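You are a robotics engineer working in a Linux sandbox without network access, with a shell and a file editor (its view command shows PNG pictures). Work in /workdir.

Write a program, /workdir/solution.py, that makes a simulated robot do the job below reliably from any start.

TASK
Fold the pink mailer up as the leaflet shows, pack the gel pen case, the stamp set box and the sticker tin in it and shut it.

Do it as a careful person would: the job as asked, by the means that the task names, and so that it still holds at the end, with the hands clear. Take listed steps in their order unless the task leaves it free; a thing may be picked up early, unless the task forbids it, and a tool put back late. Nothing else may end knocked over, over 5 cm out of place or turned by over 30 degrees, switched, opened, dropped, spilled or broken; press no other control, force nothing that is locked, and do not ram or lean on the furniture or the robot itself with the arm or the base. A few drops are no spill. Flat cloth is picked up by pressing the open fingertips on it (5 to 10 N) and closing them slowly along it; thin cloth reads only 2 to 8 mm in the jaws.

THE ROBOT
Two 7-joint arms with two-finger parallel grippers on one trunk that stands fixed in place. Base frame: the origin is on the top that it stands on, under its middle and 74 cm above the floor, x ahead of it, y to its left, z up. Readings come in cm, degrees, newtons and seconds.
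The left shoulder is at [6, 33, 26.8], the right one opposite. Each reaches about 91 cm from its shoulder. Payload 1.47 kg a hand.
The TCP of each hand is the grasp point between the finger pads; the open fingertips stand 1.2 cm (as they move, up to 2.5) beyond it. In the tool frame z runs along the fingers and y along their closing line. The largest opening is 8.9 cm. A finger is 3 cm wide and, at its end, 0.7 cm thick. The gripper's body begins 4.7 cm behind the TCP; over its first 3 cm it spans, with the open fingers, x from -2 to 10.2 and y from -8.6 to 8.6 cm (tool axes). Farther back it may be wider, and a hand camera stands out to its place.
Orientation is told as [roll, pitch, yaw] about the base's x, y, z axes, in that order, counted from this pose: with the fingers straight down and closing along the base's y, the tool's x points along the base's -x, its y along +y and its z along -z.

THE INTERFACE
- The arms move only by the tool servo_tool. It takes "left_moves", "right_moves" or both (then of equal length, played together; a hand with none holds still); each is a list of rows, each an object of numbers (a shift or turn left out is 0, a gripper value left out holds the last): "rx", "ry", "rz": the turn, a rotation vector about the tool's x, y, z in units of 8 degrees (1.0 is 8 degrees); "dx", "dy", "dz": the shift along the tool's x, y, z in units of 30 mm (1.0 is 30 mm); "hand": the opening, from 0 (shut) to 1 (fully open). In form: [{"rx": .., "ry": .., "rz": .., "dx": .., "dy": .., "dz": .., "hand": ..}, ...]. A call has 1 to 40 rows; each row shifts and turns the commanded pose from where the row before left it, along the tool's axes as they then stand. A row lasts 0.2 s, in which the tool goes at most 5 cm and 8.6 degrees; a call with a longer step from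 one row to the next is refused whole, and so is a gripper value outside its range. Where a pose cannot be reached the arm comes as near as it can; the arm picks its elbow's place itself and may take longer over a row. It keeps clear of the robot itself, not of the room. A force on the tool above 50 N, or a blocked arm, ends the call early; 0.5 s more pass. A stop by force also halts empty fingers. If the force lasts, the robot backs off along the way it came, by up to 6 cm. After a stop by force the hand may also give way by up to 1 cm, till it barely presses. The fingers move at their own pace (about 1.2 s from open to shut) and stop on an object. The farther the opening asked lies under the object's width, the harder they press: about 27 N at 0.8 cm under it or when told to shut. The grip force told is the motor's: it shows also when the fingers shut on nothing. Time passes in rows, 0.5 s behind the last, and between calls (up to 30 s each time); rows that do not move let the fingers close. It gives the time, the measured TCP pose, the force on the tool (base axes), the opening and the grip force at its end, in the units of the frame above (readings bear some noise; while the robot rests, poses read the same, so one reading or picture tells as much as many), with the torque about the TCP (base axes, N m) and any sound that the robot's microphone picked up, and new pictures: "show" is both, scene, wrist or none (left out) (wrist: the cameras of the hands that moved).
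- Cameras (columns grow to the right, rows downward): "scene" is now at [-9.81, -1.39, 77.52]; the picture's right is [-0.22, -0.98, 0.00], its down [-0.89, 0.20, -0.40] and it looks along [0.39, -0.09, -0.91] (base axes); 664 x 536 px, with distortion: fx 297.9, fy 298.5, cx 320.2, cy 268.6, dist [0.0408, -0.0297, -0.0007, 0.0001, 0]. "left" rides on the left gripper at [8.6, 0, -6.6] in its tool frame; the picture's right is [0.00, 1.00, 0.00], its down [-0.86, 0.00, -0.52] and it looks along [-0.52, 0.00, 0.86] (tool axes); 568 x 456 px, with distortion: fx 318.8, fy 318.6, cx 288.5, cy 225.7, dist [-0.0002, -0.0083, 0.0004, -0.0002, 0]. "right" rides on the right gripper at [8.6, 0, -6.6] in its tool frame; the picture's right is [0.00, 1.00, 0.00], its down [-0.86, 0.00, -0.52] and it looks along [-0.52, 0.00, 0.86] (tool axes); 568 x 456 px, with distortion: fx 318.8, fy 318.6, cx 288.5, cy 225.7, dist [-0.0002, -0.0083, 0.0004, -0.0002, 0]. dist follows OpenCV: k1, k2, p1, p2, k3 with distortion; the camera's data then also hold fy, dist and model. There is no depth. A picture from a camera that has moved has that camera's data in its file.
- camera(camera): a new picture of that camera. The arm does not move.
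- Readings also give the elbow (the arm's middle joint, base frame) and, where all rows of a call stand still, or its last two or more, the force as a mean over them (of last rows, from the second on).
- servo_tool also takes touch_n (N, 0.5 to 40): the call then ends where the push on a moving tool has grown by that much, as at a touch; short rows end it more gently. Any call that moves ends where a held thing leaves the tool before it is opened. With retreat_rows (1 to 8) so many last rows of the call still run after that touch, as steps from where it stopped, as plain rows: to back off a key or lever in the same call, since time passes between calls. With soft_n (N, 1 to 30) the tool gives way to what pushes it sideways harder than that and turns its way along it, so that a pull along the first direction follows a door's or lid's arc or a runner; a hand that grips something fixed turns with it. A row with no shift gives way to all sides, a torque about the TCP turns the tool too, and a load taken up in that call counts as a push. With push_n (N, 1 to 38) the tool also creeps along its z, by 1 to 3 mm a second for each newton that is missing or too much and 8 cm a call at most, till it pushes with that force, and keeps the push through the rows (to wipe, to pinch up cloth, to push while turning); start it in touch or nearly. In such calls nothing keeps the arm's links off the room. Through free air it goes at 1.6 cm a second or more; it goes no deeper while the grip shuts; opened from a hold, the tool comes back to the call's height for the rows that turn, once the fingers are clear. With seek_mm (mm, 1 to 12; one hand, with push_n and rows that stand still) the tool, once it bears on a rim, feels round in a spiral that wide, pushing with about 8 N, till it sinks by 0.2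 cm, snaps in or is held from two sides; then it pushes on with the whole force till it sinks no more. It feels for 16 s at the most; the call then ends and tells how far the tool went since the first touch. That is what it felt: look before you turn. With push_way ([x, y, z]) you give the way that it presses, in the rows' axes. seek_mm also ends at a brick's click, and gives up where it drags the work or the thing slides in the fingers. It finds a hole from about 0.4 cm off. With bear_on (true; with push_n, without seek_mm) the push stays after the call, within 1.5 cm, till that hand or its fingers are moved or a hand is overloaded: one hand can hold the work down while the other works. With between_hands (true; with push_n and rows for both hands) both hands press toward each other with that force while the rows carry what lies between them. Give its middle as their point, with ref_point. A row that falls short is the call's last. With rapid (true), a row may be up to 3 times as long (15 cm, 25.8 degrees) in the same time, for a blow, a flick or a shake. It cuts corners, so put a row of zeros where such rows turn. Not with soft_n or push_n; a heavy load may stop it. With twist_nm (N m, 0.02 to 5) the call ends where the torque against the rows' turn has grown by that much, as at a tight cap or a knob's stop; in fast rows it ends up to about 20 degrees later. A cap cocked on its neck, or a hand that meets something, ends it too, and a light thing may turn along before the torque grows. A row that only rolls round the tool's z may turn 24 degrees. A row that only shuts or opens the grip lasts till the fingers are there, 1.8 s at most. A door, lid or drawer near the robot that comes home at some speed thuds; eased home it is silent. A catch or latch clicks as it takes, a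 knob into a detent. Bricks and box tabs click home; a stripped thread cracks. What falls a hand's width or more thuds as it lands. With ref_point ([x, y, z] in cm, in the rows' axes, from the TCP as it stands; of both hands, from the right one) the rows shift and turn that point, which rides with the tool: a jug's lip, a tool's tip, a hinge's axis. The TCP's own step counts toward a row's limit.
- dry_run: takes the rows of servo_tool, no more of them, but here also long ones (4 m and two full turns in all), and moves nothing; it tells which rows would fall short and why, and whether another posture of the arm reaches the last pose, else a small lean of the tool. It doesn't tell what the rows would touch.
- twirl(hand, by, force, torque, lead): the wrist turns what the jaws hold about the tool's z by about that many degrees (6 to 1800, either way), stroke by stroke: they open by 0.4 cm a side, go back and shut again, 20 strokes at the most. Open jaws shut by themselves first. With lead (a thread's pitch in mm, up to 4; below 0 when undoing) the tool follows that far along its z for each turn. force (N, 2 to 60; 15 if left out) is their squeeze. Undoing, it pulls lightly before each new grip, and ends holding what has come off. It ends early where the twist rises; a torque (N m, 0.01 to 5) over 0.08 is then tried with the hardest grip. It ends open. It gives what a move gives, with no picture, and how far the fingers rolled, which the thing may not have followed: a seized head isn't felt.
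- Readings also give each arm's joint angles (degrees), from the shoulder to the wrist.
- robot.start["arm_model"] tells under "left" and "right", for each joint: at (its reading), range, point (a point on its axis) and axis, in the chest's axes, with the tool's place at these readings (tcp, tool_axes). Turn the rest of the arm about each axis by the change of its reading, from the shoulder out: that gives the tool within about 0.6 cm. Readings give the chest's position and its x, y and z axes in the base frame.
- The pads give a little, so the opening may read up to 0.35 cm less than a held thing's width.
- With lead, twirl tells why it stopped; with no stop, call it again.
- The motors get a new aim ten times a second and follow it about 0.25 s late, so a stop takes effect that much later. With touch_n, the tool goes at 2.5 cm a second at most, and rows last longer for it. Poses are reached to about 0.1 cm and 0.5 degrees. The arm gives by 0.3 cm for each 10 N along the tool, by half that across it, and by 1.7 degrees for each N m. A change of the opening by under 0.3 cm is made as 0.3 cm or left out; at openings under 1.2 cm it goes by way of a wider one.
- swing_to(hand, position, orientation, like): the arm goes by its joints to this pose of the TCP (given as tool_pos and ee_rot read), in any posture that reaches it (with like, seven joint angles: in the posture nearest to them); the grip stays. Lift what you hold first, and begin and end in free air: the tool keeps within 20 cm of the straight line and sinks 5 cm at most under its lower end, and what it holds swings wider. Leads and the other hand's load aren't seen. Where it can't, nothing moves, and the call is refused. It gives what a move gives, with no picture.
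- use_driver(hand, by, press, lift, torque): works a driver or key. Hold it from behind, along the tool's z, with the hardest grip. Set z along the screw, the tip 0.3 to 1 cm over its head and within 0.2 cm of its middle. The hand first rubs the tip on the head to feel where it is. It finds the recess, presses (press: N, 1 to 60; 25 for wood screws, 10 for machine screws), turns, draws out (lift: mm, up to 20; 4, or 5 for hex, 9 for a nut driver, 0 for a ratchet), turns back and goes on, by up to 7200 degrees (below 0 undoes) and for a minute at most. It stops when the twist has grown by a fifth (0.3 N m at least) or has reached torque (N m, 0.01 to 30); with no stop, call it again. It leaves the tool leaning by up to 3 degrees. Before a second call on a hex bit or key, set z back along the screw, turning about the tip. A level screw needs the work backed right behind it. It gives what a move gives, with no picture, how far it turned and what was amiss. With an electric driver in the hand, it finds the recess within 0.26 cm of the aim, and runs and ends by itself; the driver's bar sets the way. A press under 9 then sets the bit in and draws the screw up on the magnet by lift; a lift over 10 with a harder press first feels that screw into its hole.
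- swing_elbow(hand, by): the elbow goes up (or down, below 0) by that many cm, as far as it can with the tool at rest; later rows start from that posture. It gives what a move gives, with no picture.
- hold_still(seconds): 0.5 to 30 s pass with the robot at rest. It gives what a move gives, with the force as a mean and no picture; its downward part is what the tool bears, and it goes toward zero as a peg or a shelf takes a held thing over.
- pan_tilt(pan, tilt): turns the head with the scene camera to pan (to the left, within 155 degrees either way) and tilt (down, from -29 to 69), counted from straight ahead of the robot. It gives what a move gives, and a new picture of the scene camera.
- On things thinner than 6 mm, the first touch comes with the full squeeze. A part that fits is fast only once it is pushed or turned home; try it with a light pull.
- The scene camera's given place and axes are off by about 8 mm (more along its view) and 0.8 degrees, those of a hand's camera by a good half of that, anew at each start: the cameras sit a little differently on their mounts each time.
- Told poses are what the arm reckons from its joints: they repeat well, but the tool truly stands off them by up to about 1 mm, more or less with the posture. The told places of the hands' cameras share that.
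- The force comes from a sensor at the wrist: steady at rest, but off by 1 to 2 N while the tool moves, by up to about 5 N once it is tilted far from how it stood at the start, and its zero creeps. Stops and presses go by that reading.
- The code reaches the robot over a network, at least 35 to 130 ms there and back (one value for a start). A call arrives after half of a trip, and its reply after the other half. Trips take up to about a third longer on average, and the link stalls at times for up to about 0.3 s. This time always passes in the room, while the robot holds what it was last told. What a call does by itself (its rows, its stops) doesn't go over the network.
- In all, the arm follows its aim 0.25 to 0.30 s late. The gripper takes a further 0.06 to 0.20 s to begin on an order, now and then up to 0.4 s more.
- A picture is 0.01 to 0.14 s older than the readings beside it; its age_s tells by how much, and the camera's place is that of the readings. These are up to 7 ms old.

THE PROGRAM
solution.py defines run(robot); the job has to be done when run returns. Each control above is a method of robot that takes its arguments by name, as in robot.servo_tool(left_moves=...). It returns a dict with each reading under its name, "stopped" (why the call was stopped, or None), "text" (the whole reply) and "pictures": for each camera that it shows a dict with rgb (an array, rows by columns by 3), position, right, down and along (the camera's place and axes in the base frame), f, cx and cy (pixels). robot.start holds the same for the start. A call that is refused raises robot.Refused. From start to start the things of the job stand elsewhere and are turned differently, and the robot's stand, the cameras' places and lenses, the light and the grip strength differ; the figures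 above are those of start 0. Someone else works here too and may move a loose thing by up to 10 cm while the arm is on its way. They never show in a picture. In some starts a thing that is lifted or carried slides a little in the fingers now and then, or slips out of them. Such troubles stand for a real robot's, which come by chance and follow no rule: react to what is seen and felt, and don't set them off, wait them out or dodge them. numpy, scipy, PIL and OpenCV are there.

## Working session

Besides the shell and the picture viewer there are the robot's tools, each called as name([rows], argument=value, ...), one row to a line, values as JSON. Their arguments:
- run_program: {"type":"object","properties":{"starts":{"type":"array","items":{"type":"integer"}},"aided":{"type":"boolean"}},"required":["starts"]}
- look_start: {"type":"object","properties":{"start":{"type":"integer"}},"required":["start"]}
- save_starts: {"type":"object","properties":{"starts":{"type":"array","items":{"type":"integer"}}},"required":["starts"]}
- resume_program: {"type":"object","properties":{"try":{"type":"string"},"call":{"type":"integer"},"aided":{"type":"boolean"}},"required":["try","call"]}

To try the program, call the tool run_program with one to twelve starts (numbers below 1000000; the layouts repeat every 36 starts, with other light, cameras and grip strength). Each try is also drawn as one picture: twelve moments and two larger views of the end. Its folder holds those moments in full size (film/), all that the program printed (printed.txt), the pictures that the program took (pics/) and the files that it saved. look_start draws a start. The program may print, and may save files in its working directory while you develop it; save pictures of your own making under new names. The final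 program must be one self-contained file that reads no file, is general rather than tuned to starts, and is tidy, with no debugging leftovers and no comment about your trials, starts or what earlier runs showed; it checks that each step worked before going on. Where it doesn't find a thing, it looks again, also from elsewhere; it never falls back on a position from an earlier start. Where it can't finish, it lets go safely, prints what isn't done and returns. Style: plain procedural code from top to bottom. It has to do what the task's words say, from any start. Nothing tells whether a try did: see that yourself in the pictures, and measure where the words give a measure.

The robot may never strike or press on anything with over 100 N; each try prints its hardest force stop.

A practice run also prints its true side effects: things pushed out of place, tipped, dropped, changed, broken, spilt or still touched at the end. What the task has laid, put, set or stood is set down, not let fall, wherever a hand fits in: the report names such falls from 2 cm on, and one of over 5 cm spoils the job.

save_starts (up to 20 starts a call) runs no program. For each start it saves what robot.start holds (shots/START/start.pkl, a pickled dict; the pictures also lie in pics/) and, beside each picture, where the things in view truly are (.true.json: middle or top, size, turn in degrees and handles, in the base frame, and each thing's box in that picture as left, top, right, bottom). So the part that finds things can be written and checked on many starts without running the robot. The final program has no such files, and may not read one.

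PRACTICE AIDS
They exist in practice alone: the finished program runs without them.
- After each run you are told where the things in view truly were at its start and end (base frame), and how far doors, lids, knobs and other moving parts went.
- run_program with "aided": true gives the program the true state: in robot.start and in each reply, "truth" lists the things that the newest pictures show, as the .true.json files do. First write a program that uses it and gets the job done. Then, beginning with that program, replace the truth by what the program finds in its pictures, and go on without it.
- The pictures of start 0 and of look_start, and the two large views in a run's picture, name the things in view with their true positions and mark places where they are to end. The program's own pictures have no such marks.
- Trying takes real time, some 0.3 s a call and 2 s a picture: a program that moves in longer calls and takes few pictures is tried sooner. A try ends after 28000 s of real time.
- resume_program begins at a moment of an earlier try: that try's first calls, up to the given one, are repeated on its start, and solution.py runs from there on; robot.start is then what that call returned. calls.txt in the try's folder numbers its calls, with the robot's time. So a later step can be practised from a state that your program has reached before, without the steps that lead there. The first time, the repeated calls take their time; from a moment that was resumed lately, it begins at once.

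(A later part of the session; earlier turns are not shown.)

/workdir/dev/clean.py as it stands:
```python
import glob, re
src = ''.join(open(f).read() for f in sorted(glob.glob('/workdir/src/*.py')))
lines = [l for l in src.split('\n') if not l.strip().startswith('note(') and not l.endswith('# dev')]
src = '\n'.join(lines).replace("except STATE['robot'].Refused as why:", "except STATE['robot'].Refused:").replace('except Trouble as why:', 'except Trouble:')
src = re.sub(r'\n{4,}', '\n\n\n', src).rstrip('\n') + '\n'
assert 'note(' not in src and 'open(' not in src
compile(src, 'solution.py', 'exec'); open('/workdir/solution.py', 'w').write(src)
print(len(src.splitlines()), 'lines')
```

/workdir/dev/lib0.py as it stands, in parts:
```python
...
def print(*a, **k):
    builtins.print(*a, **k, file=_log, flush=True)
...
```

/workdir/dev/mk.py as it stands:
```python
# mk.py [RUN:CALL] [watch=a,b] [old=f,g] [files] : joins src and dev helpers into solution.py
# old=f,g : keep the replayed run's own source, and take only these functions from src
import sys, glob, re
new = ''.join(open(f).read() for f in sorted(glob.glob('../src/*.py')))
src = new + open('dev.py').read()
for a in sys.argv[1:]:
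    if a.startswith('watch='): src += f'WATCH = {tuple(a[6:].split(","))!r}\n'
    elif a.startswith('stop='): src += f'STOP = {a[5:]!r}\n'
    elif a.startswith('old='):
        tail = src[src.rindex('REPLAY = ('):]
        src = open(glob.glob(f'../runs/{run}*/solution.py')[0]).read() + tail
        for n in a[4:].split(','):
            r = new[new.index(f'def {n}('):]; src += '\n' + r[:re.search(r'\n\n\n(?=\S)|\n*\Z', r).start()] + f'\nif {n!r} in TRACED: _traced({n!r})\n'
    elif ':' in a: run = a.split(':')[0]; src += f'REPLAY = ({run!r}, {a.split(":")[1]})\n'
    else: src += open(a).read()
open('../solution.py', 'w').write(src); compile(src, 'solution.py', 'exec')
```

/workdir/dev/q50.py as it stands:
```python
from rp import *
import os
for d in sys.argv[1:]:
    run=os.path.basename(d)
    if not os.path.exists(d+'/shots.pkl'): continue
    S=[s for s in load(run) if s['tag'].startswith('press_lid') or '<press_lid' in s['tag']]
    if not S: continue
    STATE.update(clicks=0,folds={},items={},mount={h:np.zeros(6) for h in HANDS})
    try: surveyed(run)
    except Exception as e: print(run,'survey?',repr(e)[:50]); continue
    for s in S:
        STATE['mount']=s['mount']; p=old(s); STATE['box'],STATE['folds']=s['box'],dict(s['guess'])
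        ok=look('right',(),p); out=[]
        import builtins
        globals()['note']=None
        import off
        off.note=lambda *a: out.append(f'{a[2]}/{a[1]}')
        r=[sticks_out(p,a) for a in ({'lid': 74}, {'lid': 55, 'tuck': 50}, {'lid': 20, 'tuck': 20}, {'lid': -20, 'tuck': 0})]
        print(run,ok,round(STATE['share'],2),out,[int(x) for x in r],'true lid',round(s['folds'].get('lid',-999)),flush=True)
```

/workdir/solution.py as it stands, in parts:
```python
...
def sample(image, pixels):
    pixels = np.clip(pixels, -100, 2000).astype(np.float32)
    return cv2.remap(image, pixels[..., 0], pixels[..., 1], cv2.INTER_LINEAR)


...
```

```bash
cd /workdir/dev; sed -i "s/off.note=lambda \*a: out.append(f'{a\[2\]}\/{a\[1\]}')/off.note=lambda *a: out.append(f'{a[-1]}\/{a[1]}')/" q50.py; (timeout 250 python3 q50.py ../runs/121_start* ../runs/118_start* ../runs/111_start* > /tmp/a.txt 2>&1 &) ; timeout 250 python3 q50.py ../runs/119_start* ../runs/113_start* ../runs/110_start* > /tmp/b.txt 2>&1; sleep 8; cat /tmp/a.txt /tmp/b.txt | grep -v "^survey\|^  sticks" | cut -c1-120
```

```text
121_start186035 True 0.93 ['0/628', '0/3575', '0/6367', '0/12145'] [0, 0, 0, 0] true lid 91
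121_start290478 True 0.9 ['0/578', '0/3226', '0/8448', '0/10736'] [0, 0, 0, 0] true lid 92
121_start32919 True 0.88 ['0/557', '0/4012', '10/6245', '16/14238'] [0, 0, 0, 0] true lid 92
121_start528031 True 0.93 ['0/0', '0/2067', '0/4515', '0/11590'] [0, 0, 0, 0] true lid 91
121_start566708 True 0.93 ['0/565', '0/3508', '0/6179', '0/14201'] [0, 0, 0, 0] true lid 91
121_start802457 True 0.7 ['0/573', '0/3756', '3178/6915', '11066/12028'] [0, 0, 1, 1] true lid -22
121_start928380 True 0.91 ['0/729', '0/4217', '0/7711', '0/17242'] [0, 0, 0, 0] true lid 91
118_start121709 True 0.98 ['0/629', '0/3448', '0/7365', '0/6208'] [0, 0, 0, 0] true lid 91
118_start546 True 0.96 ['0/643', '1/3773', '94/5670', '0/13637'] [0, 0, 0, 0] true lid 92
118_start553 True 0.93 ['0/601', '0/3908', '0/5633', '0/12904'] [0, 0, 0, 0] true lid 92
118_start557 True 0.93 ['0/642', '0/4011', '0/8895', '0/14427'] [0, 0, 0, 0] true lid 92
118_start561 True 0.97 ['0/618', '0/3575', '0/5511', '0/14246'] [0, 0, 0, 0] true lid 92
118_start563 True 0.95 ['0/582', '0/3909', '0/6553', '0/15207'] [0, 0, 0, 0] true lid 91
118_start565 True 0.85 ['0/636', '0/3698', '0/5120', '0/14500'] [0, 0, 0, 0] true lid 92
118_start568 True 0.91 ['0/610', '0/3079', '0/6426', '0/14440'] [0, 0, 0, 0] true lid 92
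111_start476 True 0.95 ['0/629', '0/3754', '0/7685', '0/12665'] [0, 0, 0, 0] true lid 92
111_start477 True 0.9 ['0/670', '0/3650', '0/6765', '0/14719'] [0, 0, 0, 0] true lid 90
111_start478 True 0.96 ['0/602', '0/4406', '0/7221', '0/15033'] [0, 0, 0, 0] true lid 91
111_start480 True 0.95 ['0/713', '0/4017', '0/7472', '0/13834'] [0, 0, 0, 0] true lid 91
111_start481 True 0.93 ['0/666', '0/4083', '0/6259', '0/12321'] [0, 0, 0, 0] true lid 92
111_start482 True 0.96 ['0/670', '0/3745', '31/8487', '0/13702'] [0, 0, 0, 0] true lid 91
111_start485 True 0.97 ['0/586', '0/3964', '0/5935', '0/13709'] [0, 0, 0, 0] true lid 91
111_start491 True 0.89 ['0/631', '0/3556', '0/6136', '0/13362'] [0, 0, 0, 0] true lid 92
111_start498 True 0.93 ['0/572', '0/2737', '0/4686', '0/13523'] [0, 0, 0, 0] true lid 91
119_start139751 True 0.91 ['0/594', '0/4001', '0/6029', '0/15761'] [0, 0, 0, 0] true lid 91
119_start371332 True 0.94 ['0/580', '0/3439', '0/5595', '0/15140'] [0, 0, 0, 0] true lid 91
119_start499500 True 0.79 ['0/669', '0/3528', '0/7178', '0/15244'] [0, 0, 0, 0] true lid 91
119_start516582 True 0.91 ['0/571', '0/3485', '0/7011', '0/14489'] [0, 0, 0, 0] true lid 92
119_start559 True 0.94 ['0/27', '0/2293', '0/5406', '0/11899'] [0, 0, 0, 0] true lid 91
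119_start589386 True 0.94 ['0/582', '0/3229', '0/6421', '0/10778'] [0, 0, 0, 0] true lid 91
119_start633948 True 0.94 ['0/536', '0/3758', '0/5970', '0/12696'] [0, 0, 0, 0] true lid 92
119_start673325 True 0.9 ['0/643', '0/3591', '0/7507', '0/11262'] [0, 0, 0, 0] true lid 92
119_start723193 True 0.9 ['0/681', '0/3883', '0/6593', '0/15415'] [0, 0, 0, 0] true lid 92
119_start815836 True 0.94 ['0/638', '0/3451', '0/5949', '0/13175'] [0, 0, 0, 0] true lid 92
119_start834646 True 0.93 ['0/601', '0/3960', '0/5652', '0/13345'] [0, 0, 0, 0] true lid 92
119_start962492 True 0.95 ['0/677', '0/3587', '0/7296', '0/15840'] [0, 0, 0, 0] true lid 91
113_start510 True 0.94 ['0/552', '0/3364', '70/6670', '0/12785'] [0, 0, 0, 0] true lid 91
113_start511 True 0.94 ['0/528', '0/3406', '0/6785', '0/9027'] [0, 0, 0, 0] true lid 92
113_start513 True 0.9 ['0/609', '0/3372', '0/5983', '0/15747'] [0, 0, 0, 0] true lid 91
113_start520 True 0.94 ['0/560', '0/3806', '0/7847', '0/6013'] [0, 0, 0, 0] true lid 91
113_start521 True 0.94 ['0/599', '0/3478', '0/5634', '0/13739'] [0, 0, 0, 0] true lid 92
113_start523 True 0.95 ['0/0', '0/2002', '0/5411', '0/13203'] [0, 0, 0, 0] true lid 91
113_start529 True 0.89 ['0/645', '0/3352', '0/6089', '0/14246'] [0, 0, 0, 0] true lid 92
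113_start533 True 0.93 ['0/626', '0/3055', '0/8143', '0/7885'] [0, 0, 0, 0] true lid 92
113_start534 True 0.97 ['0/586', '0/3795', '0/6091', '0/14036'] [0, 0, 0, 0] true lid 91
113_start536 True 0.99 ['0/646', '0/3565', '0/7079', '0/16796'] [0, 0, 0, 0] true lid 91
110_start447 True 0.9 ['0/704', '0/3925', '0/7080', '0/14936'] [0, 0, 0, 0] true lid 92
110_start457 True 0.93 ['0/657', '0/3349', '0/6371', '0/14752'] [0, 0, 0, 0] true lid 92
110_start463 True 0.96 ['0/633', '0/4079', '0/7878', '0/13575'] [0, 0, 0, 0] true lid 91
110_start464 True 0.95 ['0/601', '0/3291', '0/5788', '0/14284'] [0, 0, 0, 0] true lid 91
110_start465 True 0.93 ['0/635', '0/3542', '0/7493', '0/14975'] [0, 0, 0, 0] true lid 92
110_start466 True 0.97 ['0/609', '0/3917', '0/6314', '0/16499'] [0, 0, 0, 0] true lid 91
110_start467 True 0.91 ['0/624', '0/3626', '0/6688', '0/15336'] [0, 0, 0, 0] true lid 92
110_start468 True 0.93 ['0/551', '0/3594', '0/6405', '0/15083'] [0, 0, 0, 0] true lid 91
110_start469 True 0.93 ['0/720', '0/3703', '0/8412', '0/14116'] [0, 0, 0, 0] true lid 91
```

```bash
cd /workdir/dev; python3 mk.py 121_start802457:296 old=shut,tuck_flap,press_lid,shift_tray; tail -70 ../solution.py | head -20
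```

```text
    cannot get behind is turned so that this hand's side comes forward."""
    helper = OTHER[lead]
    for hand in HANDS:
        go_to(hand, LOOKOUT, 24)
    check(lead, ('lid',))
    place = STATE['box']
    take_front(lead, 2)
    fold_wing(helper)
    hold_by_rim(helper, 26)
    let_go(lead)
    fold_wing(lead)
    for _ in range(4):
        follow(helper, [on_rim(9.6, 9), on_rim(13, 12)])
        check(lead, ('tuck', 'lid') if 'tuck' in STATE['folds'] else ('lid',))
        if STATE['folds']['lid'] < 0 and pose_gap(place, STATE['box']) > 2:
            shift_tray(lead, place)
        hold_by_rim(helper, 33)
        try:
            if (STATE['folds'].get('tuck', 0) > 80 or tuck_flap(lead)) and press_lid(lead):
                return
```

resume_program(try="121_start802457", call=296, aided=true)

```text
start 802457: the program ran to its end; ended at 642 s after 37 calls; force stops 0; side effects: none; picture: runs/122_start802457/film.png
truly, at the start (base frame, cm): pink mailer middle [33.8, -47.5, 0.2], turned 55.0 degrees; gel pen case middle [29.9, -7.3, 1.4], turned -154.0 degrees; pink mailer inside top [33.5, -47.3, 0.3], turned 55.0 degrees; stamp set box middle [26.3, 0.3, 1.5], turned -154.0 degrees; sticker tin middle [22.6, 8.0, 1.4], turned -154.0 degrees; pink mailer front wall middle [41.3, -52.7, 0.2], turned to 0.0 degrees (shut 90.0, open 0.0); pink mailer left front ear middle [34.5, -62.3, 0.2], turned to -0.0 degrees (shut 90.0, open 0.0); pink mailer left outer wall middle [26.4, -58.2, 0.2], turned to -0.0 degrees (shut 90.0, open 0.0); pink mailer right front ear middle [47.9, -42.9, 0.2], turned to -0.0 degrees (shut 90.0, open 0.0); pink mailer back wall middle [26.3, -42.3, 0.2], turned to -0.0 degrees (shut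 90.0, open 0.0); pink mailer right outer wall middle [41.1, -36.8, 0.2], turned to -0.0 degrees (shut 90.0, open 0.0); pink mailer left wall top middle [24.3, -61.2, 0.2], turned to 0.0 degrees (shut 90.0, open 0.0); pink mailer right wall top middle [43.2, -33.8, 0.2], turned to 0.0 degrees (shut 90.0, open 0.0); pink mailer left inner wall middle [22.3, -64.2, 0.2], turned to 0.0 degrees (shut 90.0, open 0.0); pink mailer right back ear middle [33.1, -32.7, 0.2], turned to 0.0 degrees (shut 90.0, open 0.0); order board middle [26.3, 0.3, 0.3], turned -154.0 degrees
truly, at the end (base frame, cm): pink mailer middle [42.1, -28.9, 0.2], turned 71.0 degrees; gel pen case middle [43.5, -28.7, 1.1], turned -108.0 degrees; pink mailer inside top [41.7, -28.8, 0.3], turned 71.0 degrees; stamp set box middle [43.1, -28.3, 2.8], turned -107.0 degrees; sticker tin middle [42.8, -27.9, 4.4], turned -108.0 degrees; pink mailer right wall top middle [45.1, -20.1, 6.9], turned to 87.2 degrees (shut 90.0, open 0.0); pink mailer right lid wing middle [44.6, -21.2, 4.3], turned to 97.5 degrees (shut 90.0, open 0.0); pink mailer lid middle [41.9, -28.8, 6.8], turned to 90.7 degrees (shut 90.0, open 0.0); pink mailer right inner wall middle [45.0, -20.5, 3.6], turned to 92.2 degrees (shut 90.0, open 0.0); pink mailer right outer wall middle [45.2, -19.8, 3.5], turned to 89.6 degrees (shut 90.0, open 0.0); pink mailer right back ear middle [42.1, -19.1, 3.4], turned to 89.5 degrees (shut 90.0, open 0.0); pink mailer right front ear middle [48.1, -21.2, 3.4], turned to 89.5 degrees (shut 90.0, open 0.0); pink mailer left wall top middle [39.1, -37.7, 6.9], turned to 88.3 degrees (shut 90.0, open 0.0); pink mailer tuck flap middle [47.2, -30.7, 3.8], turned to 88.9 degrees (shut 90.0,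 open 0.0); pink mailer back wall middle [36.7, -27.0, 3.5], turned to 89.7 degrees (shut 90.0, open 0.0); pink mailer front wall middle [47.5, -30.8, 3.5], turned to 90.4 degrees (shut 90.0, open 0.0)
truly, parts that move: pink mailer front wall turns from 90 (shut) to 0 (open) degrees: 0 at the start, -42.8 to 91.1 on the way, 90.4 at the end; pink mailer left front ear turns from 90 (shut) to 0 (open) degrees: -0 at the start, -0 to 162.6 on the way, 89.5 at the end; pink mailer left outer wall turns from 90 (shut) to 0 (open) degrees: -0 at the start, -2.2 to 90.2 on the way, 89.6 at the end; pink mailer right front ear turns from 90 (shut) to 0 (open) degrees: -0 at the start, -0 to 163.7 on the way, 89.5 at the end; pink mailer back wall turns from 90 (shut) to 0 (open) degrees: -0 at the start, -0 to 137.1 on the way, 89.7 at the end; pink mailer right outer wall turns from 90 (shut) to 0 (open) degrees: -0 at the start, -1.3 to 90.4 on the way, 89.6 at the end; pink mailer left wall top turns from 90 (shut) to 0 (open) degrees: 0 at the start, 0 to 89.2 on the way, 88.3 at the end; pink mailer right wall top turns from 90 (shut) to 0 (open) degrees: 0 at the start, 0 to 89 on the way, 87.2 at the end
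Done: the mailer is folded, packed and shut.
```

```bash
cd /workdir/dev; python3 clean.py; wc -l ../solution.py; python3 -m pyflakes ../solution.py 2>/dev/null; grep -n "note(\|# dev" ../solution.py; cp ../solution.py ../old/solution_123.py; cp -r ../src ../src_bak_1612; python3 -c "
import random
s=random.SystemRandom().sample(range(1000,1000000),12); print(s,[x%36 for x in s])"
```

```text
1983 lines
1983 ../solution.py
[788906, 560298, 888179, 9216, 49345, 824590, 431000, 372659, 570612, 947620, 917172, 712339] [2, 30, 23, 0, 25, 10, 8, 23, 12, 28, 0, 7]
```

run_program(starts=[788906,560298,888179,9216,49345,824590,431000,372659,570612,947620,917172,712339])

```text
start 788906: the program ran to its end; ended at 612 s after 307 calls; force stops 0; side effects: none; picture: runs/123_start788906/film.png
truly, at the start (base frame, cm): pink mailer middle [29.5, -10.8, 0.2], turned 125.0 degrees; gel pen case middle [21.9, 25.5, 1.4], turned 91.0 degrees; pink mailer inside top [29.2, -11.0, 0.3], turned 125.0 degrees; stamp set box middle [30.4, 25.7, 1.5], turned 91.0 degrees; sticker tin middle [38.9, 25.8, 1.4], turned 91.0 degrees; pink mailer front wall middle [37.0, -5.6, 0.2], turned to 0.0 degrees (shut 90.0, open 0.0); pink mailer left front ear middle [43.7, -15.3, 0.2], turned to -0.0 degrees (shut 90.0, open 0.0); pink mailer right front ear middle [30.1, 4.0, 0.2], turned to -0.0 degrees (shut 90.0, open 0.0); order board middle [30.4, 25.7, 0.3], turned 91.0 degrees; pink mailer left outer wall middle [37.0, -21.4, 0.2], turned to -0.0 degrees (shut 90.0, open 0.0); pink mailer right outer wall middle [22.1, -0.2, 0.2], turned to -0.0 degrees (shut 90.0, open 0.0); pink mailer left wall top middle [39.1, -24.4, 0.2], turned to 0.0 degrees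 (shut 90.0, open 0.0); pink mailer back wall middle [22.1, -16.1, 0.2], turned to -0.0 degrees (shut 90.0, open 0.0); pink mailer right wall top middle [20.0, 2.8, 0.2], turned to 0.0 degrees (shut 90.0, open 0.0); pink mailer left inner wall middle [41.2, -27.4, 0.2], turned to 0.0 degrees (shut 90.0, open 0.0); pink mailer left back ear middle [29.0, -25.6, 0.2], turned to 0.0 degrees (shut 90.0, open 0.0)
truly, at the end (base frame, cm): pink mailer middle [41.4, -17.4, 0.2], turned 89.0 degrees; pink mailer inside top [41.0, -17.4, 0.3], turned 89.0 degrees; stamp set box middle [42.1, -17.7, 2.8], turned 89.0 degrees; sticker tin middle [41.2, -17.2, 4.4], turned -91.0 degrees; pink mailer right wall top middle [41.5, -8.1, 6.9], turned to 85.6 degrees (shut 90.0, open 0.0); pink mailer right lid wing middle [41.3, -9.2, 4.3], turned to 95.6 degrees (shut 90.0, open 0.0); pink mailer right inner wall middle [41.5, -8.5, 3.6], turned to 93.7 degrees (shut 90.0, open 0.0); pink mailer right outer wall middle [41.5, -7.8, 3.5], turned to 89.6 degrees (shut 90.0, open 0.0); pink mailer lid middle [41.1, -17.4, 6.8], turned to 90.9 degrees (shut 90.0, open 0.0); pink mailer tuck flap middle [46.8, -17.5, 3.8], turned to 88.7 degrees (shut 90.0, open 0.0); pink mailer left wall top middle [41.2, -26.6, 6.9], turned to 87.8 degrees (shut 90.0, open 0.0); pink mailer back wall middle [35.6, -17.3, 3.5], turned to 89.4 degrees (shut 90.0, open 0.0); pink mailer front wall middle [47.1, -17.5, 3.5], turned to 90.5 degrees (shut 90.0, open 0.0); pink mailer left outer wall middle [41.2, -27.0, 3.5], turned to 89.6 degrees (shut 90.0, open 0.0); pink mailer left lid wing middle [41.0, -25.5, 4.4], turned to 98.4 degrees (shut 90.0, open 0.0); pink mailer left inner wall middle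 [41.2, -26.3, 3.6], turned to 91.6 degrees (shut 90.0, open 0.0)
truly, parts that move: pink mailer front wall turns from 90 (shut) to 0 (open) degrees: 0 at the start, -42.4 to 91.1 on the way, 90.5 at the end; pink mailer left front ear turns from 90 (shut) to 0 (open) degrees: -0 at the start, -0 to 162.5 on the way, 89.5 at the end; pink mailer right front ear turns from 90 (shut) to 0 (open) degrees: -0 at the start, -0 to 163.8 on the way, 89.5 at the end; pink mailer left outer wall turns from 90 (shut) to 0 (open) degrees: -0 at the start, -1.9 to 90.4 on the way, 89.6 at the end; pink mailer right outer wall turns from 90 (shut) to 0 (open) degrees: -0 at the start, -0.6 to 90.4 on the way, 89.6 at the end; pink mailer left wall top turns from 90 (shut) to 0 (open) degrees: 0 at the start, 0 to 89.8 on the way, 87.8 at the end; pink mailer back wall turns from 90 (shut) to 0 (open) degrees: -0 at the start, -0 to 136.6 on the way, 89.4 at the end; pink mailer right wall top turns from 90 (shut) to 0 (open) degrees: 0 at the start, 0 to 87.6 on the way, 85.6 at the end
Done: the mailer is folded, packed and shut.

start 560298: the program ran to its end; ended at 661 s after 361 calls; force stops 0; side effects: none; picture: runs/123_start560298/film.png
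truly, at the start (base frame, cm): pink mailer middle [35.4, -51.0, 0.2], turned 59.0 degrees; gel pen case middle [17.9, -21.5, 1.4], turned -175.0 degrees; pink mailer inside top [35.1, -50.8, 0.3], turned 59.0 degrees; stamp set box middle [17.2, -13.0, 1.5], turned -175.0 degrees; sticker tin middle [16.5, -4.6, 1.4], turned -175.0 degrees; pink mailer front wall middle [43.2, -55.6, 0.2], turned to 0.0 degrees (shut 90.0, open 0.0); pink mailer back wall middle [27.6, -46.3, 0.2], turned to -0.0 degrees (shut 90.0, open 0.0); pink mailer left outer wall middle [28.8, -62.1, 0.2], turned to -0.0 degrees (shut 90.0, open 0.0); burnisher middle [41.5, 19.0, 1.2], turned 94.0 degrees; pink mailer left front ear middle [37.1, -65.7, 0.2], turned to -0.0 degrees (shut 90.0, open 0.0); pink mailer left back ear middle [21.7, -56.5, 0.2], turned to 0.0 degrees (shut 90.0, open 0.0); pink mailer right outer wall middle [42.1, -39.8, 0.2], turned to -0.0 degrees (shut 90.0, open 0.0); pink mailer left wall top middle [26.9, -65.3, 0.2], turned to 0.0 degrees (shut 90.0, open 0.0); pink mailer right front ear middle [49.2, -45.4, 0.2], turned to -0.0 degrees (shut 90.0, open 0.0); pink mailer right back ear middle [33.8, -36.2, 0.2], turned to 0.0 degrees (shut 90.0, open 0.0); pink mailer right wall top middle [43.9, -36.7, 0.2], turned to -0.0 degrees (shut 90.0, open 0.0)
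truly, at the end (base frame, cm): pink mailer middle [43.8, -41.1, 0.2], turned 89.0 degrees; gel pen case middle [45.0, -40.8, 1.1], turned -89.0 degrees; stamp set box middle [44.3, -41.0, 2.8], turned -91.0 degrees; sticker tin middle [43.8, -41.1, 4.4], turned 89.0 degrees; pink mailer right wall top middle [43.9, -31.8, 6.9], turned to 84.9 degrees (shut 90.0, open 0.0); pink mailer right lid wing middle [43.7, -32.9, 4.3], turned to 95.4 degrees (shut 90.0, open 0.0); pink mailer lid middle [43.6, -41.1, 6.8], turned to 91.4 degrees (shut 90.0, open 0.0); pink mailer right inner wall middle [43.9, -32.2, 3.6], turned to 94.5 degrees (shut 90.0, open 0.0); pink mailer right outer wall middle [44.0, -31.5, 3.5], turned to 89.6 degrees (shut 90.0, open 0.0); pink mailer left wall top middle [43.6, -50.3, 6.9], turned to 86.7 degrees (shut 90.0, open 0.0); pink mailer tuck flap middle [49.2, -41.2, 3.7], turned to 88.2 degrees (shut 90.0, open 0.0); pink mailer front wall middle [49.5, -41.2, 3.5], turned to 90.5 degrees (shut 90.0, open 0.0); pink mailer back wall middle [38.0, -41.0, 3.5], turned to 89.5 degrees (shut 90.0, open 0.0); pink mailer left outer wall middle [43.6, -50.7, 3.5], turned to 89.6 degrees (shut 90.0, open 0.0); pink mailer left lid wing middle [43.4, -49.2, 4.3], turned to 97.1 degrees (shut 90.0, open 0.0); pink mailer left inner wall middle [43.6, -50.0, 3.6], turned to 92.7 degrees (shut 90.0, open 0.0)
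truly, parts that move: pink mailer front wall turns from 90 (shut) to 0 (open) degrees: 0 at the start, -37.9 to 91.1 on the way, 90.5 at the end; pink mailer back wall turns from 90 (shut) to 0 (open) degrees: -0 at the start, -0 to 133.4 on the way, 89.5 at the end; pink mailer left outer wall turns from 90 (shut) to 0 (open) degrees: -0 at the start, -2 to 90 on the way, 89.6 at the end; pink mailer left front ear turns from 90 (shut) to 0 (open) degrees: -0 at the start, -0 to 163.9 on the way, 89.5 at the end; pink mailer left back ear turns from 90 (shut) to 0 (open) degrees: 0 at the start, 0 to 159.2 on the way, 89.5 at the end; pink mailer right outer wall turns from 90 (shut) to 0 (open) degrees: -0 at the start, -24.1 to 90.5 on the way, 89.6 at the end; pink mailer left wall top turns from 90 (shut) to 0 (open) degrees: 0 at the start, 0 to 87.8 on the way, 86.7 at the end; pink mailer right front ear turns from 90 (shut) to 0 (open) degrees: -0 at the start, -1.1 to 164.7 on the way, 89.5 at the end
Done: the mailer is folded, packed and shut.

start 888179: the program ran to its end; ended at 620 s after 337 calls; force stops 0; side effects: none; picture: runs/123_start888179/film.png
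truly, at the start (base frame, cm): pink mailer middle [23.2, -31.0, 0.2], turned 122.0 degrees; gel pen case middle [27.1, 6.7, 1.4], turned -155.0 degrees; pink mailer inside top [22.8, -31.2, 0.3], turned 122.0 degrees; stamp set box middle [23.6, 14.4, 1.5], turned -155.0 degrees; sticker tin middle [20.0, 22.1, 1.4], turned -155.0 degrees; pink mailer left inner wall middle [34.0, -48.1, 0.2], turned to 0.0 degrees (shut 90.0, open 0.0); pink mailer left wall top middle [32.1, -45.1, 0.2], turned to 0.0 degrees (shut 90.0, open 0.0); pink mailer left front ear middle [37.1, -36.2, 0.2], turned to -0.0 degrees (shut 90.0, open 0.0); pink mailer left outer wall middle [30.1, -41.9, 0.2], turned to -0.0 degrees (shut 90.0, open 0.0); pink mailer front wall middle [30.9, -26.2, 0.2], turned to 0.0 degrees (shut 90.0, open 0.0); order board middle [23.6, 14.4, 0.3], turned -155.0 degrees; pink mailer back wall middle [15.5, -35.9, 0.2], turned to -0.0 degrees (shut 90.0, open 0.0)
truly, at the end (base frame, cm): pink mailer middle [38.0, -24.5, 0.2], turned 92.0 degrees; gel pen case middle [39.1, -24.4, 1.1], turned -88.0 degrees; stamp set box middle [38.5, -24.3, 2.8], turned -88.0 degrees; sticker tin middle [37.8, -24.1, 4.4], turned -88.0 degrees; pink mailer right wall top middle [37.7, -15.2, 6.9], turned to 90.1 degrees (shut 90.0, open 0.0); pink mailer right lid wing middle [37.5, -16.3, 4.3], turned to 95.0 degrees (shut 90.0, open 0.0); pink mailer right outer wall middle [37.7, -14.9, 3.5], turned to 89.6 degrees (shut 90.0, open 0.0); pink mailer right inner wall middle [37.7, -15.6, 3.6], turned to 89.2 degrees (shut 90.0, open 0.0); pink mailer lid middle [37.8, -24.5, 6.8], turned to 91.4 degrees (shut 90.0, open 0.0); pink mailer tuck flap middle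 [43.4, -24.3, 3.6], turned to 88.2 degrees (shut 90.0, open 0.0); pink mailer back wall middle [32.2, -24.7, 3.5], turned to 89.6 degrees (shut 90.0, open 0.0); pink mailer left wall top middle [38.3, -33.7, 6.9], turned to 88.3 degrees (shut 90.0, open 0.0); pink mailer front wall middle [43.7, -24.3, 3.5], turned to 90.5 degrees (shut 90.0, open 0.0); pink mailer left outer wall middle [38.3, -34.1, 3.5], turned to 89.6 degrees (shut 90.0, open 0.0); pink mailer left lid wing middle [38.0, -32.7, 4.3], turned to 96.4 degrees (shut 90.0, open 0.0); pink mailer left inner wall middle [38.3, -33.4, 3.6], turned to 91.1 degrees (shut 90.0, open 0.0)
truly, parts that move: pink mailer left inner wall turns from 90 (shut) to 0 (open) degrees: 0 at the start, 0 to 106.7 on the way, 91.1 at the end; pink mailer left wall top turns from 90 (shut) to 0 (open) degrees: 0 at the start, 0 to 88.9 on the way, 88.3 at the end; pink mailer left front ear turns from 90 (shut) to 0 (open) degrees: -0 at the start, -0 to 163.1 on the way, 89.5 at the end; pink mailer left outer wall turns from 90 (shut) to 0 (open) degrees: -0 at the start, -1.6 to 89.9 on the way, 89.6 at the end; pink mailer front wall turns from 90 (shut) to 0 (open) degrees: 0 at the start, -42.5 to 91.1 on the way, 90.5 at the end; pink mailer back wall turns from 90 (shut) to 0 (open) degrees: -0 at the start, -0 to 137 on the way, 89.6 at the end; pink mailer right front ear turns from 90 (shut) to 0 (open) degrees: -0 at the start, -0 to 163.6 on the way, 89.5 at the end; pink mailer right outer wall turns from 90 (shut) to 0 (open) degrees: -0 at the start, -1.6 to 90.5 on the way, 89.6 at the end
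Done: the mailer is folded, packed and shut.

start 9216: the program ran to its end; ended at 566 s after 312 calls; force stops 0; side effects: none; picture: runs/123_start9216/film.png
truly, at the start (base frame, cm): pink mailer middle [28.9, -28.5, 0.2], turned 125.0 degrees; gel pen case middle [19.2, 17.6, 1.4], turned 33.0 degrees; pink mailer inside top [28.6, -28.7, 0.3], turned 125.0 degrees; stamp set box middle [23.9, 10.5, 1.5], turned 33.0 degrees; sticker tin middle [28.6, 3.4, 1.4], turned 33.0 degrees; pink mailer front wall middle [36.4, -23.3, 0.2], turned to 0.0 degrees (shut 90.0, open 0.0); order board middle [23.9, 10.5, 0.3], turned 33.0 degrees; pink mailer left front ear middle [43.0, -33.0, 0.2], turned to -0.0 degrees (shut 90.0, open 0.0); pink mailer left outer wall middle [36.3, -39.1, 0.2], turned to -0.0 degrees (shut 90.0, open 0.0); pink mailer right front ear middle [29.5, -13.7, 0.2], turned to -0.0 degrees (shut 90.0, open 0.0); pink mailer left wall top middle [38.4, -42.1, 0.2], turned to 0.0 degrees (shut 90.0, open 0.0); pink mailer back wall middle [21.4, -33.7, 0.2], turned to -0.0 degrees (shut 90.0, open 0.0); pink mailer left back ear middle [28.3, -43.3, 0.2], turned to 0.0 degrees (shut 90.0, open 0.0); pink mailer left inner wall middle [40.5, -45.1, 0.2], turned to 0.0 degrees (shut 90.0, open 0.0); pink mailer right outer wall middle [21.5, -17.9, 0.2], turned to -0.0 degrees (shut 90.0, open 0.0); pink mailer right wall top middle [19.4, -14.8, 0.2], turned to 0.0 degrees (shut 90.0, open 0.0)
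truly, at the end (base frame, cm): pink mailer middle [44.1, -29.2, 0.2], turned 88.0 degrees; gel pen case middle [45.3, -29.4, 1.1], turned 88.0 degrees; pink mailer inside top [43.7, -29.2, 0.3], turned 88.0 degrees; stamp set box middle [44.7, -29.3, 2.8], turned -92.0 degrees; sticker tin middle [44.2, -29.4, 4.4], turned 88.0 degrees; pink mailer right wall top middle [44.4, -20.0, 6.9], turned to 85.6 degrees (shut 90.0, open 0.0); pink mailer right lid wing middle [44.1, -21.0, 4.3], turned to 94.9 degrees (shut 90.0, open 0.0); pink mailer right inner wall middle [44.4, -20.3, 3.6], turned to 93.8 degrees (shut 90.0, open 0.0); pink mailer right outer wall middle [44.4, -19.6, 3.5], turned to 89.6 degrees (shut 90.0, open 0.0); pink mailer lid middle [43.9, -29.2, 6.8], turned to 91.2 degrees (shut 90.0, open 0.0); pink mailer tuck flap middle [49.5, -29.4, 3.7], turned to 88.4 degrees (shut 90.0, open 0.0); pink mailer back wall middle [38.3, -29.1, 3.5], turned to 89.4 degrees (shut 90.0, open 0.0); pink mailer front wall middle [49.8, -29.4, 3.5], turned to 90.6 degrees (shut 90.0, open 0.0); pink mailer left wall top middle [43.9, -38.5, 6.9], turned to 86.5 degrees (shut 90.0, open 0.0); pink mailer left outer wall middle [43.9, -38.8, 3.5], turned to 89.6 degrees (shut 90.0, open 0.0); pink mailer left lid wing middle [43.7, -37.3, 4.3], turned to 98.3 degrees (shut 90.0, open 0.0)
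truly, parts that move: pink mailer front wall turns from 90 (shut) to 0 (open) degrees: 0 at the start, -44 to 91.1 on the way, 90.6 at the end; pink mailer left front ear turns from 90 (shut) to 0 (open) degrees: -0 at the start, -0 to 165.7 on the way, 89.5 at the end; pink mailer left outer wall turns from 90 (shut) to 0 (open) degrees: -0 at the start, -2 to 89.9 on the way, 89.6 at the end; pink mailer right front ear turns from 90 (shut) to 0 (open) degrees: -0 at the start, -0 to 165.9 on the way, 89.5 at the end; pink mailer left wall top turns from 90 (shut) to 0 (open) degrees: 0 at the start, 0 to 87.4 on the way, 86.5 at the end; pink mailer back wall turns from 90 (shut) to 0 (open) degrees: -0 at the start, -0 to 137.3 on the way, 89.4 at the end; pink mailer left back ear turns from 90 (shut) to 0 (open) degrees: 0 at the start, -0.7 to 158.2 on the way, 89.5 at the end; pink mailer left inner wall turns from 90 (shut) to 0 (open) degrees: 0 at the start, 0 to 107.8 on the way, 92.9 at the end
Done: the mailer is folded, packed and shut.

start 49345: the program ran to its end; ended at 674 s after 379 calls; force stops 2, the hardest at 50 N; side effects: none; picture: runs/123_start49345/film.png
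truly, at the start (base frame, cm): pink mailer middle [31.4, -20.0, 0.2], turned 94.0 degrees; gel pen case middle [14.9, 6.6, 1.4], turned 123.0 degrees; pink mailer inside top [31.0, -20.0, 0.3], turned 94.0 degrees; stamp set box middle [22.0, 11.2, 1.5], turned 123.0 degrees; sticker tin middle [29.1, 15.9, 1.4], turned 123.0 degrees; pink mailer left front ear middle [41.1, -31.2, 0.2], turned to -0.0 degrees (shut 90.0, open 0.0); pink mailer left outer wall middle [32.2, -32.9, 0.2], turned to -0.0 degrees (shut 90.0, open 0.0); pink mailer front wall middle [40.4, -19.4, 0.2], turned to 0.0 degrees (shut 90.0, open 0.0); pink mailer left wall top middle [32.5, -36.6, 0.2], turned to 0.0 degrees (shut 90.0, open 0.0); pink mailer left inner wall middle [32.7, -40.2, 0.2], turned to 0.0 degrees (shut 90.0, open 0.0); pink mailer left back ear middle [23.2, -32.4, 0.2], turned to 0.0 degrees (shut 90.0, open 0.0); pink mailer back wall middle [22.3, -20.6, 0.2], turned to -0.0 degrees (shut 90.0, open 0.0); pink mailer right inner wall middle [30.0, 0.2, 0.2], turned to 0.0 degrees (shut 90.0, open 0.0); order board middle [22.0, 11.2, 0.3], turned 123.0 degrees; pink mailer right front ear middle [39.5, -7.6, 0.2], turned to -0.0 degrees (shut 90.0, open 0.0); pink mailer right wall top middle [30.3, -3.4, 0.2], turned to 0.0 degrees (shut 90.0, open 0.0)
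truly, at the end (base frame, cm): pink mailer middle [37.7, -19.9, 0.2], turned 88.0 degrees; gel pen case middle [38.6, -20.0, 1.1], turned 88.0 degrees; pink mailer inside top [37.3, -19.9, 0.3], turned 88.0 degrees; stamp set box middle [38.0, -20.1, 2.8], turned 88.0 degrees; sticker tin middle [37.5, -19.9, 4.4], turned 88.0 degrees; pink mailer right wall top middle [38.0, -10.6, 6.9], turned to 86.4 degrees (shut 90.0, open 0.0); pink mailer right lid wing middle [37.7, -11.7, 4.3], turned to 96.3 degrees (shut 90.0, open 0.0); pink mailer right inner wall middle [38.0, -11.0, 3.6], turned to 93.0 degrees (shut 90.0, open 0.0); pink mailer right outer wall middle [38.0, -10.3, 3.5], turned to 89.6 degrees (shut 90.0, open 0.0); pink mailer lid middle [37.4, -19.9, 6.8], turned to 91.1 degrees (shut 90.0, open 0.0); pink mailer tuck flap middle [43.1, -20.1, 3.7], turned to 88.5 degrees (shut 90.0, open 0.0); pink mailer back wall middle [31.9, -19.7, 3.5], turned to 89.4 degrees (shut 90.0, open 0.0); pink mailer front wall middle [43.4, -20.1, 3.5], turned to 90.5 degrees (shut 90.0, open 0.0); pink mailer left wall top middle [37.3, -29.1, 6.9], turned to 86.0 degrees (shut 90.0, open 0.0); pink mailer left outer wall middle [37.3, -29.5, 3.5], turned to 89.6 degrees (shut 90.0, open 0.0); pink mailer left lid wing middle [37.1, -28.0, 4.3], turned to 98.1 degrees (shut 90.0, open 0.0)
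truly, parts that move: pink mailer left front ear turns from 90 (shut) to 0 (open) degrees: -0 at the start, -0 to 164.9 on the way, 89.5 at the end; pink mailer left outer wall turns from 90 (shut) to 0 (open) degrees: -0 at the start, -1.8 to 90.1 on the way, 89.6 at the end; pink mailer front wall turns from 90 (shut) to 0 (open) degrees: 0 at the start, -42.9 to 91.1 on the way, 90.5 at the end; pink mailer left wall top turns from 90 (shut) to 0 (open) degrees: 0 at the start, -0.1 to 86.6 on the way, 86 at the end; pink mailer left inner wall turns from 90 (shut) to 0 (open) degrees: 0 at the start, -0.1 to 109.1 on the way, 93.4 at the end; pink mailer left back ear turns from 90 (shut) to 0 (open) degrees: 0 at the start, -0.5 to 159.3 on the way, 89.5 at the end; pink mailer back wall turns from 90 (shut) to 0 (open) degrees: -0 at the start, -0 to 137.3 on the way, 89.4 at the end; pink mailer right inner wall turns from 90 (shut) to 0 (open) degrees: 0 at the start, -0.1 to 108.8 on the way, 93 at the end
Done: the mailer is folded, packed and shut.

start 824590: the program ran to its end; ended at 561 s after 315 calls; force stops 0; side effects: none; picture: runs/123_start824590/film.png
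truly, at the start (base frame, cm): pink mailer middle [25.0, -17.5, 0.2], turned 56.0 degrees; gel pen case middle [27.3, 19.1, 1.4], turned 177.0 degrees; pink mailer inside top [24.7, -17.2, 0.3], turned 56.0 degrees; stamp set box middle [27.7, 27.6, 1.5], turned 177.0 degrees; sticker tin middle [28.2, 36.1, 1.4], turned 177.0 degrees; order board middle [27.7, 27.6, 0.3], turned 177.0 degrees; pink mailer right front ear middle [39.0, -12.6, 0.2], turned to -0.0 degrees (shut 90.0, open 0.0); pink mailer right inner wall middle [36.3, -0.6, 0.2], turned to 0.0 degrees (shut 90.0, open 0.0); pink mailer right wall top middle [34.3, -3.6, 0.2], turned to 0.0 degrees (shut 90.0, open 0.0); pink mailer right outer wall middle [32.2, -6.7, 0.2], turned to -0.0 degrees (shut 90.0, open 0.0); pink mailer front wall middle [32.5, -22.5, 0.2], turned to 0.0 degrees (shut 90.0, open 0.0); burnisher middle [36.5, 59.0, 1.2], turned 94.0 degrees; pink mailer right back ear middle [24.1, -2.7, 0.2], turned to 0.0 degrees (shut 90.0, open 0.0)
truly, at the end (base frame, cm): pink mailer middle [38.8, -22.9, 0.2], turned 93.0 degrees; stamp set box middle [39.4, -23.0, 2.8], turned -87.0 degrees; sticker tin middle [39.0, -22.4, 4.4], turned 92.0 degrees; pink mailer right wall top middle [38.4, -13.6, 6.9], turned to 87.2 degrees (shut 90.0, open 0.0); pink mailer right lid wing middle [38.2, -14.7, 4.3], turned to 95.0 degrees (shut 90.0, open 0.0); pink mailer right inner wall middle [38.4, -14.0, 3.6], turned to 92.2 degrees (shut 90.0, open 0.0); pink mailer right outer wall middle [38.3, -13.3, 3.5], turned to 89.6 degrees (shut 90.0, open 0.0); pink mailer lid middle [38.6, -22.9, 6.7], turned to 91.5 degrees (shut 90.0, open 0.0); pink mailer tuck flap middle [44.2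, -22.6, 3.6], turned to 88.1 degrees (shut 90.0, open 0.0); pink mailer back wall middle [33.1, -23.2, 3.5], turned to 89.7 degrees (shut 90.0, open 0.0); pink mailer front wall middle [44.5, -22.6, 3.5], turned to 90.4 degrees (shut 90.0, open 0.0); pink mailer left wall top middle [39.3, -32.2, 6.9], turned to 87.7 degrees (shut 90.0, open 0.0); pink mailer left outer wall middle [39.3, -32.5, 3.5], turned to 89.6 degrees (shut 90.0, open 0.0); pink mailer left lid wing middle [39.0, -31.0, 4.3], turned to 98.9 degrees (shut 90.0, open 0.0); pink mailer left inner wall middle [39.3, -31.8, 3.6], turned to 91.7 degrees (shut 90.0, open 0.0); pink mailer left front ear middle [42.4, -32.0, 3.3], turned to 89.5 degrees (shut 90.0, open 0.0)
truly, parts that move: pink mailer right front ear turns from 90 (shut) to 0 (open) degrees: -0 at the start, -0 to 165.2 on the way, 89.5 at the end; pink mailer right inner wall turns from 90 (shut) to 0 (open) degrees: 0 at the start, 0 to 109.8 on the way, 92.2 at the end; pink mailer right wall top turns from 90 (shut) to 0 (open) degrees: 0 at the start, 0 to 89.2 on the way, 87.2 at the end; pink mailer right outer wall turns from 90 (shut) to 0 (open) degrees: -0 at the start, -1.3 to 90.5 on the way, 89.6 at the end; pink mailer front wall turns from 90 (shut) to 0 (open) degrees: 0 at the start, -43 to 91.1 on the way, 90.4 at the end; pink mailer right back ear turns from 90 (shut) to 0 (open) degrees: 0 at the start, 0 to 159.8 on the way, 89.5 at the end; pink mailer left front ear turns from 90 (shut) to 0 (open) degrees: -0 at the start, -0 to 163.4 on the way, 89.5 at the end; pink mailer left wall top turns from 90 (shut) to 0 (open) degrees: 0 at the start, 0 to 88.7 on the way, 87.7 at the end
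Done: the mailer is folded, packed and shut.

start 431000: the program ran to its end; ended at 548 s after 291 calls; force stops 0; side effects: none; picture: runs/123_start431000/film.png
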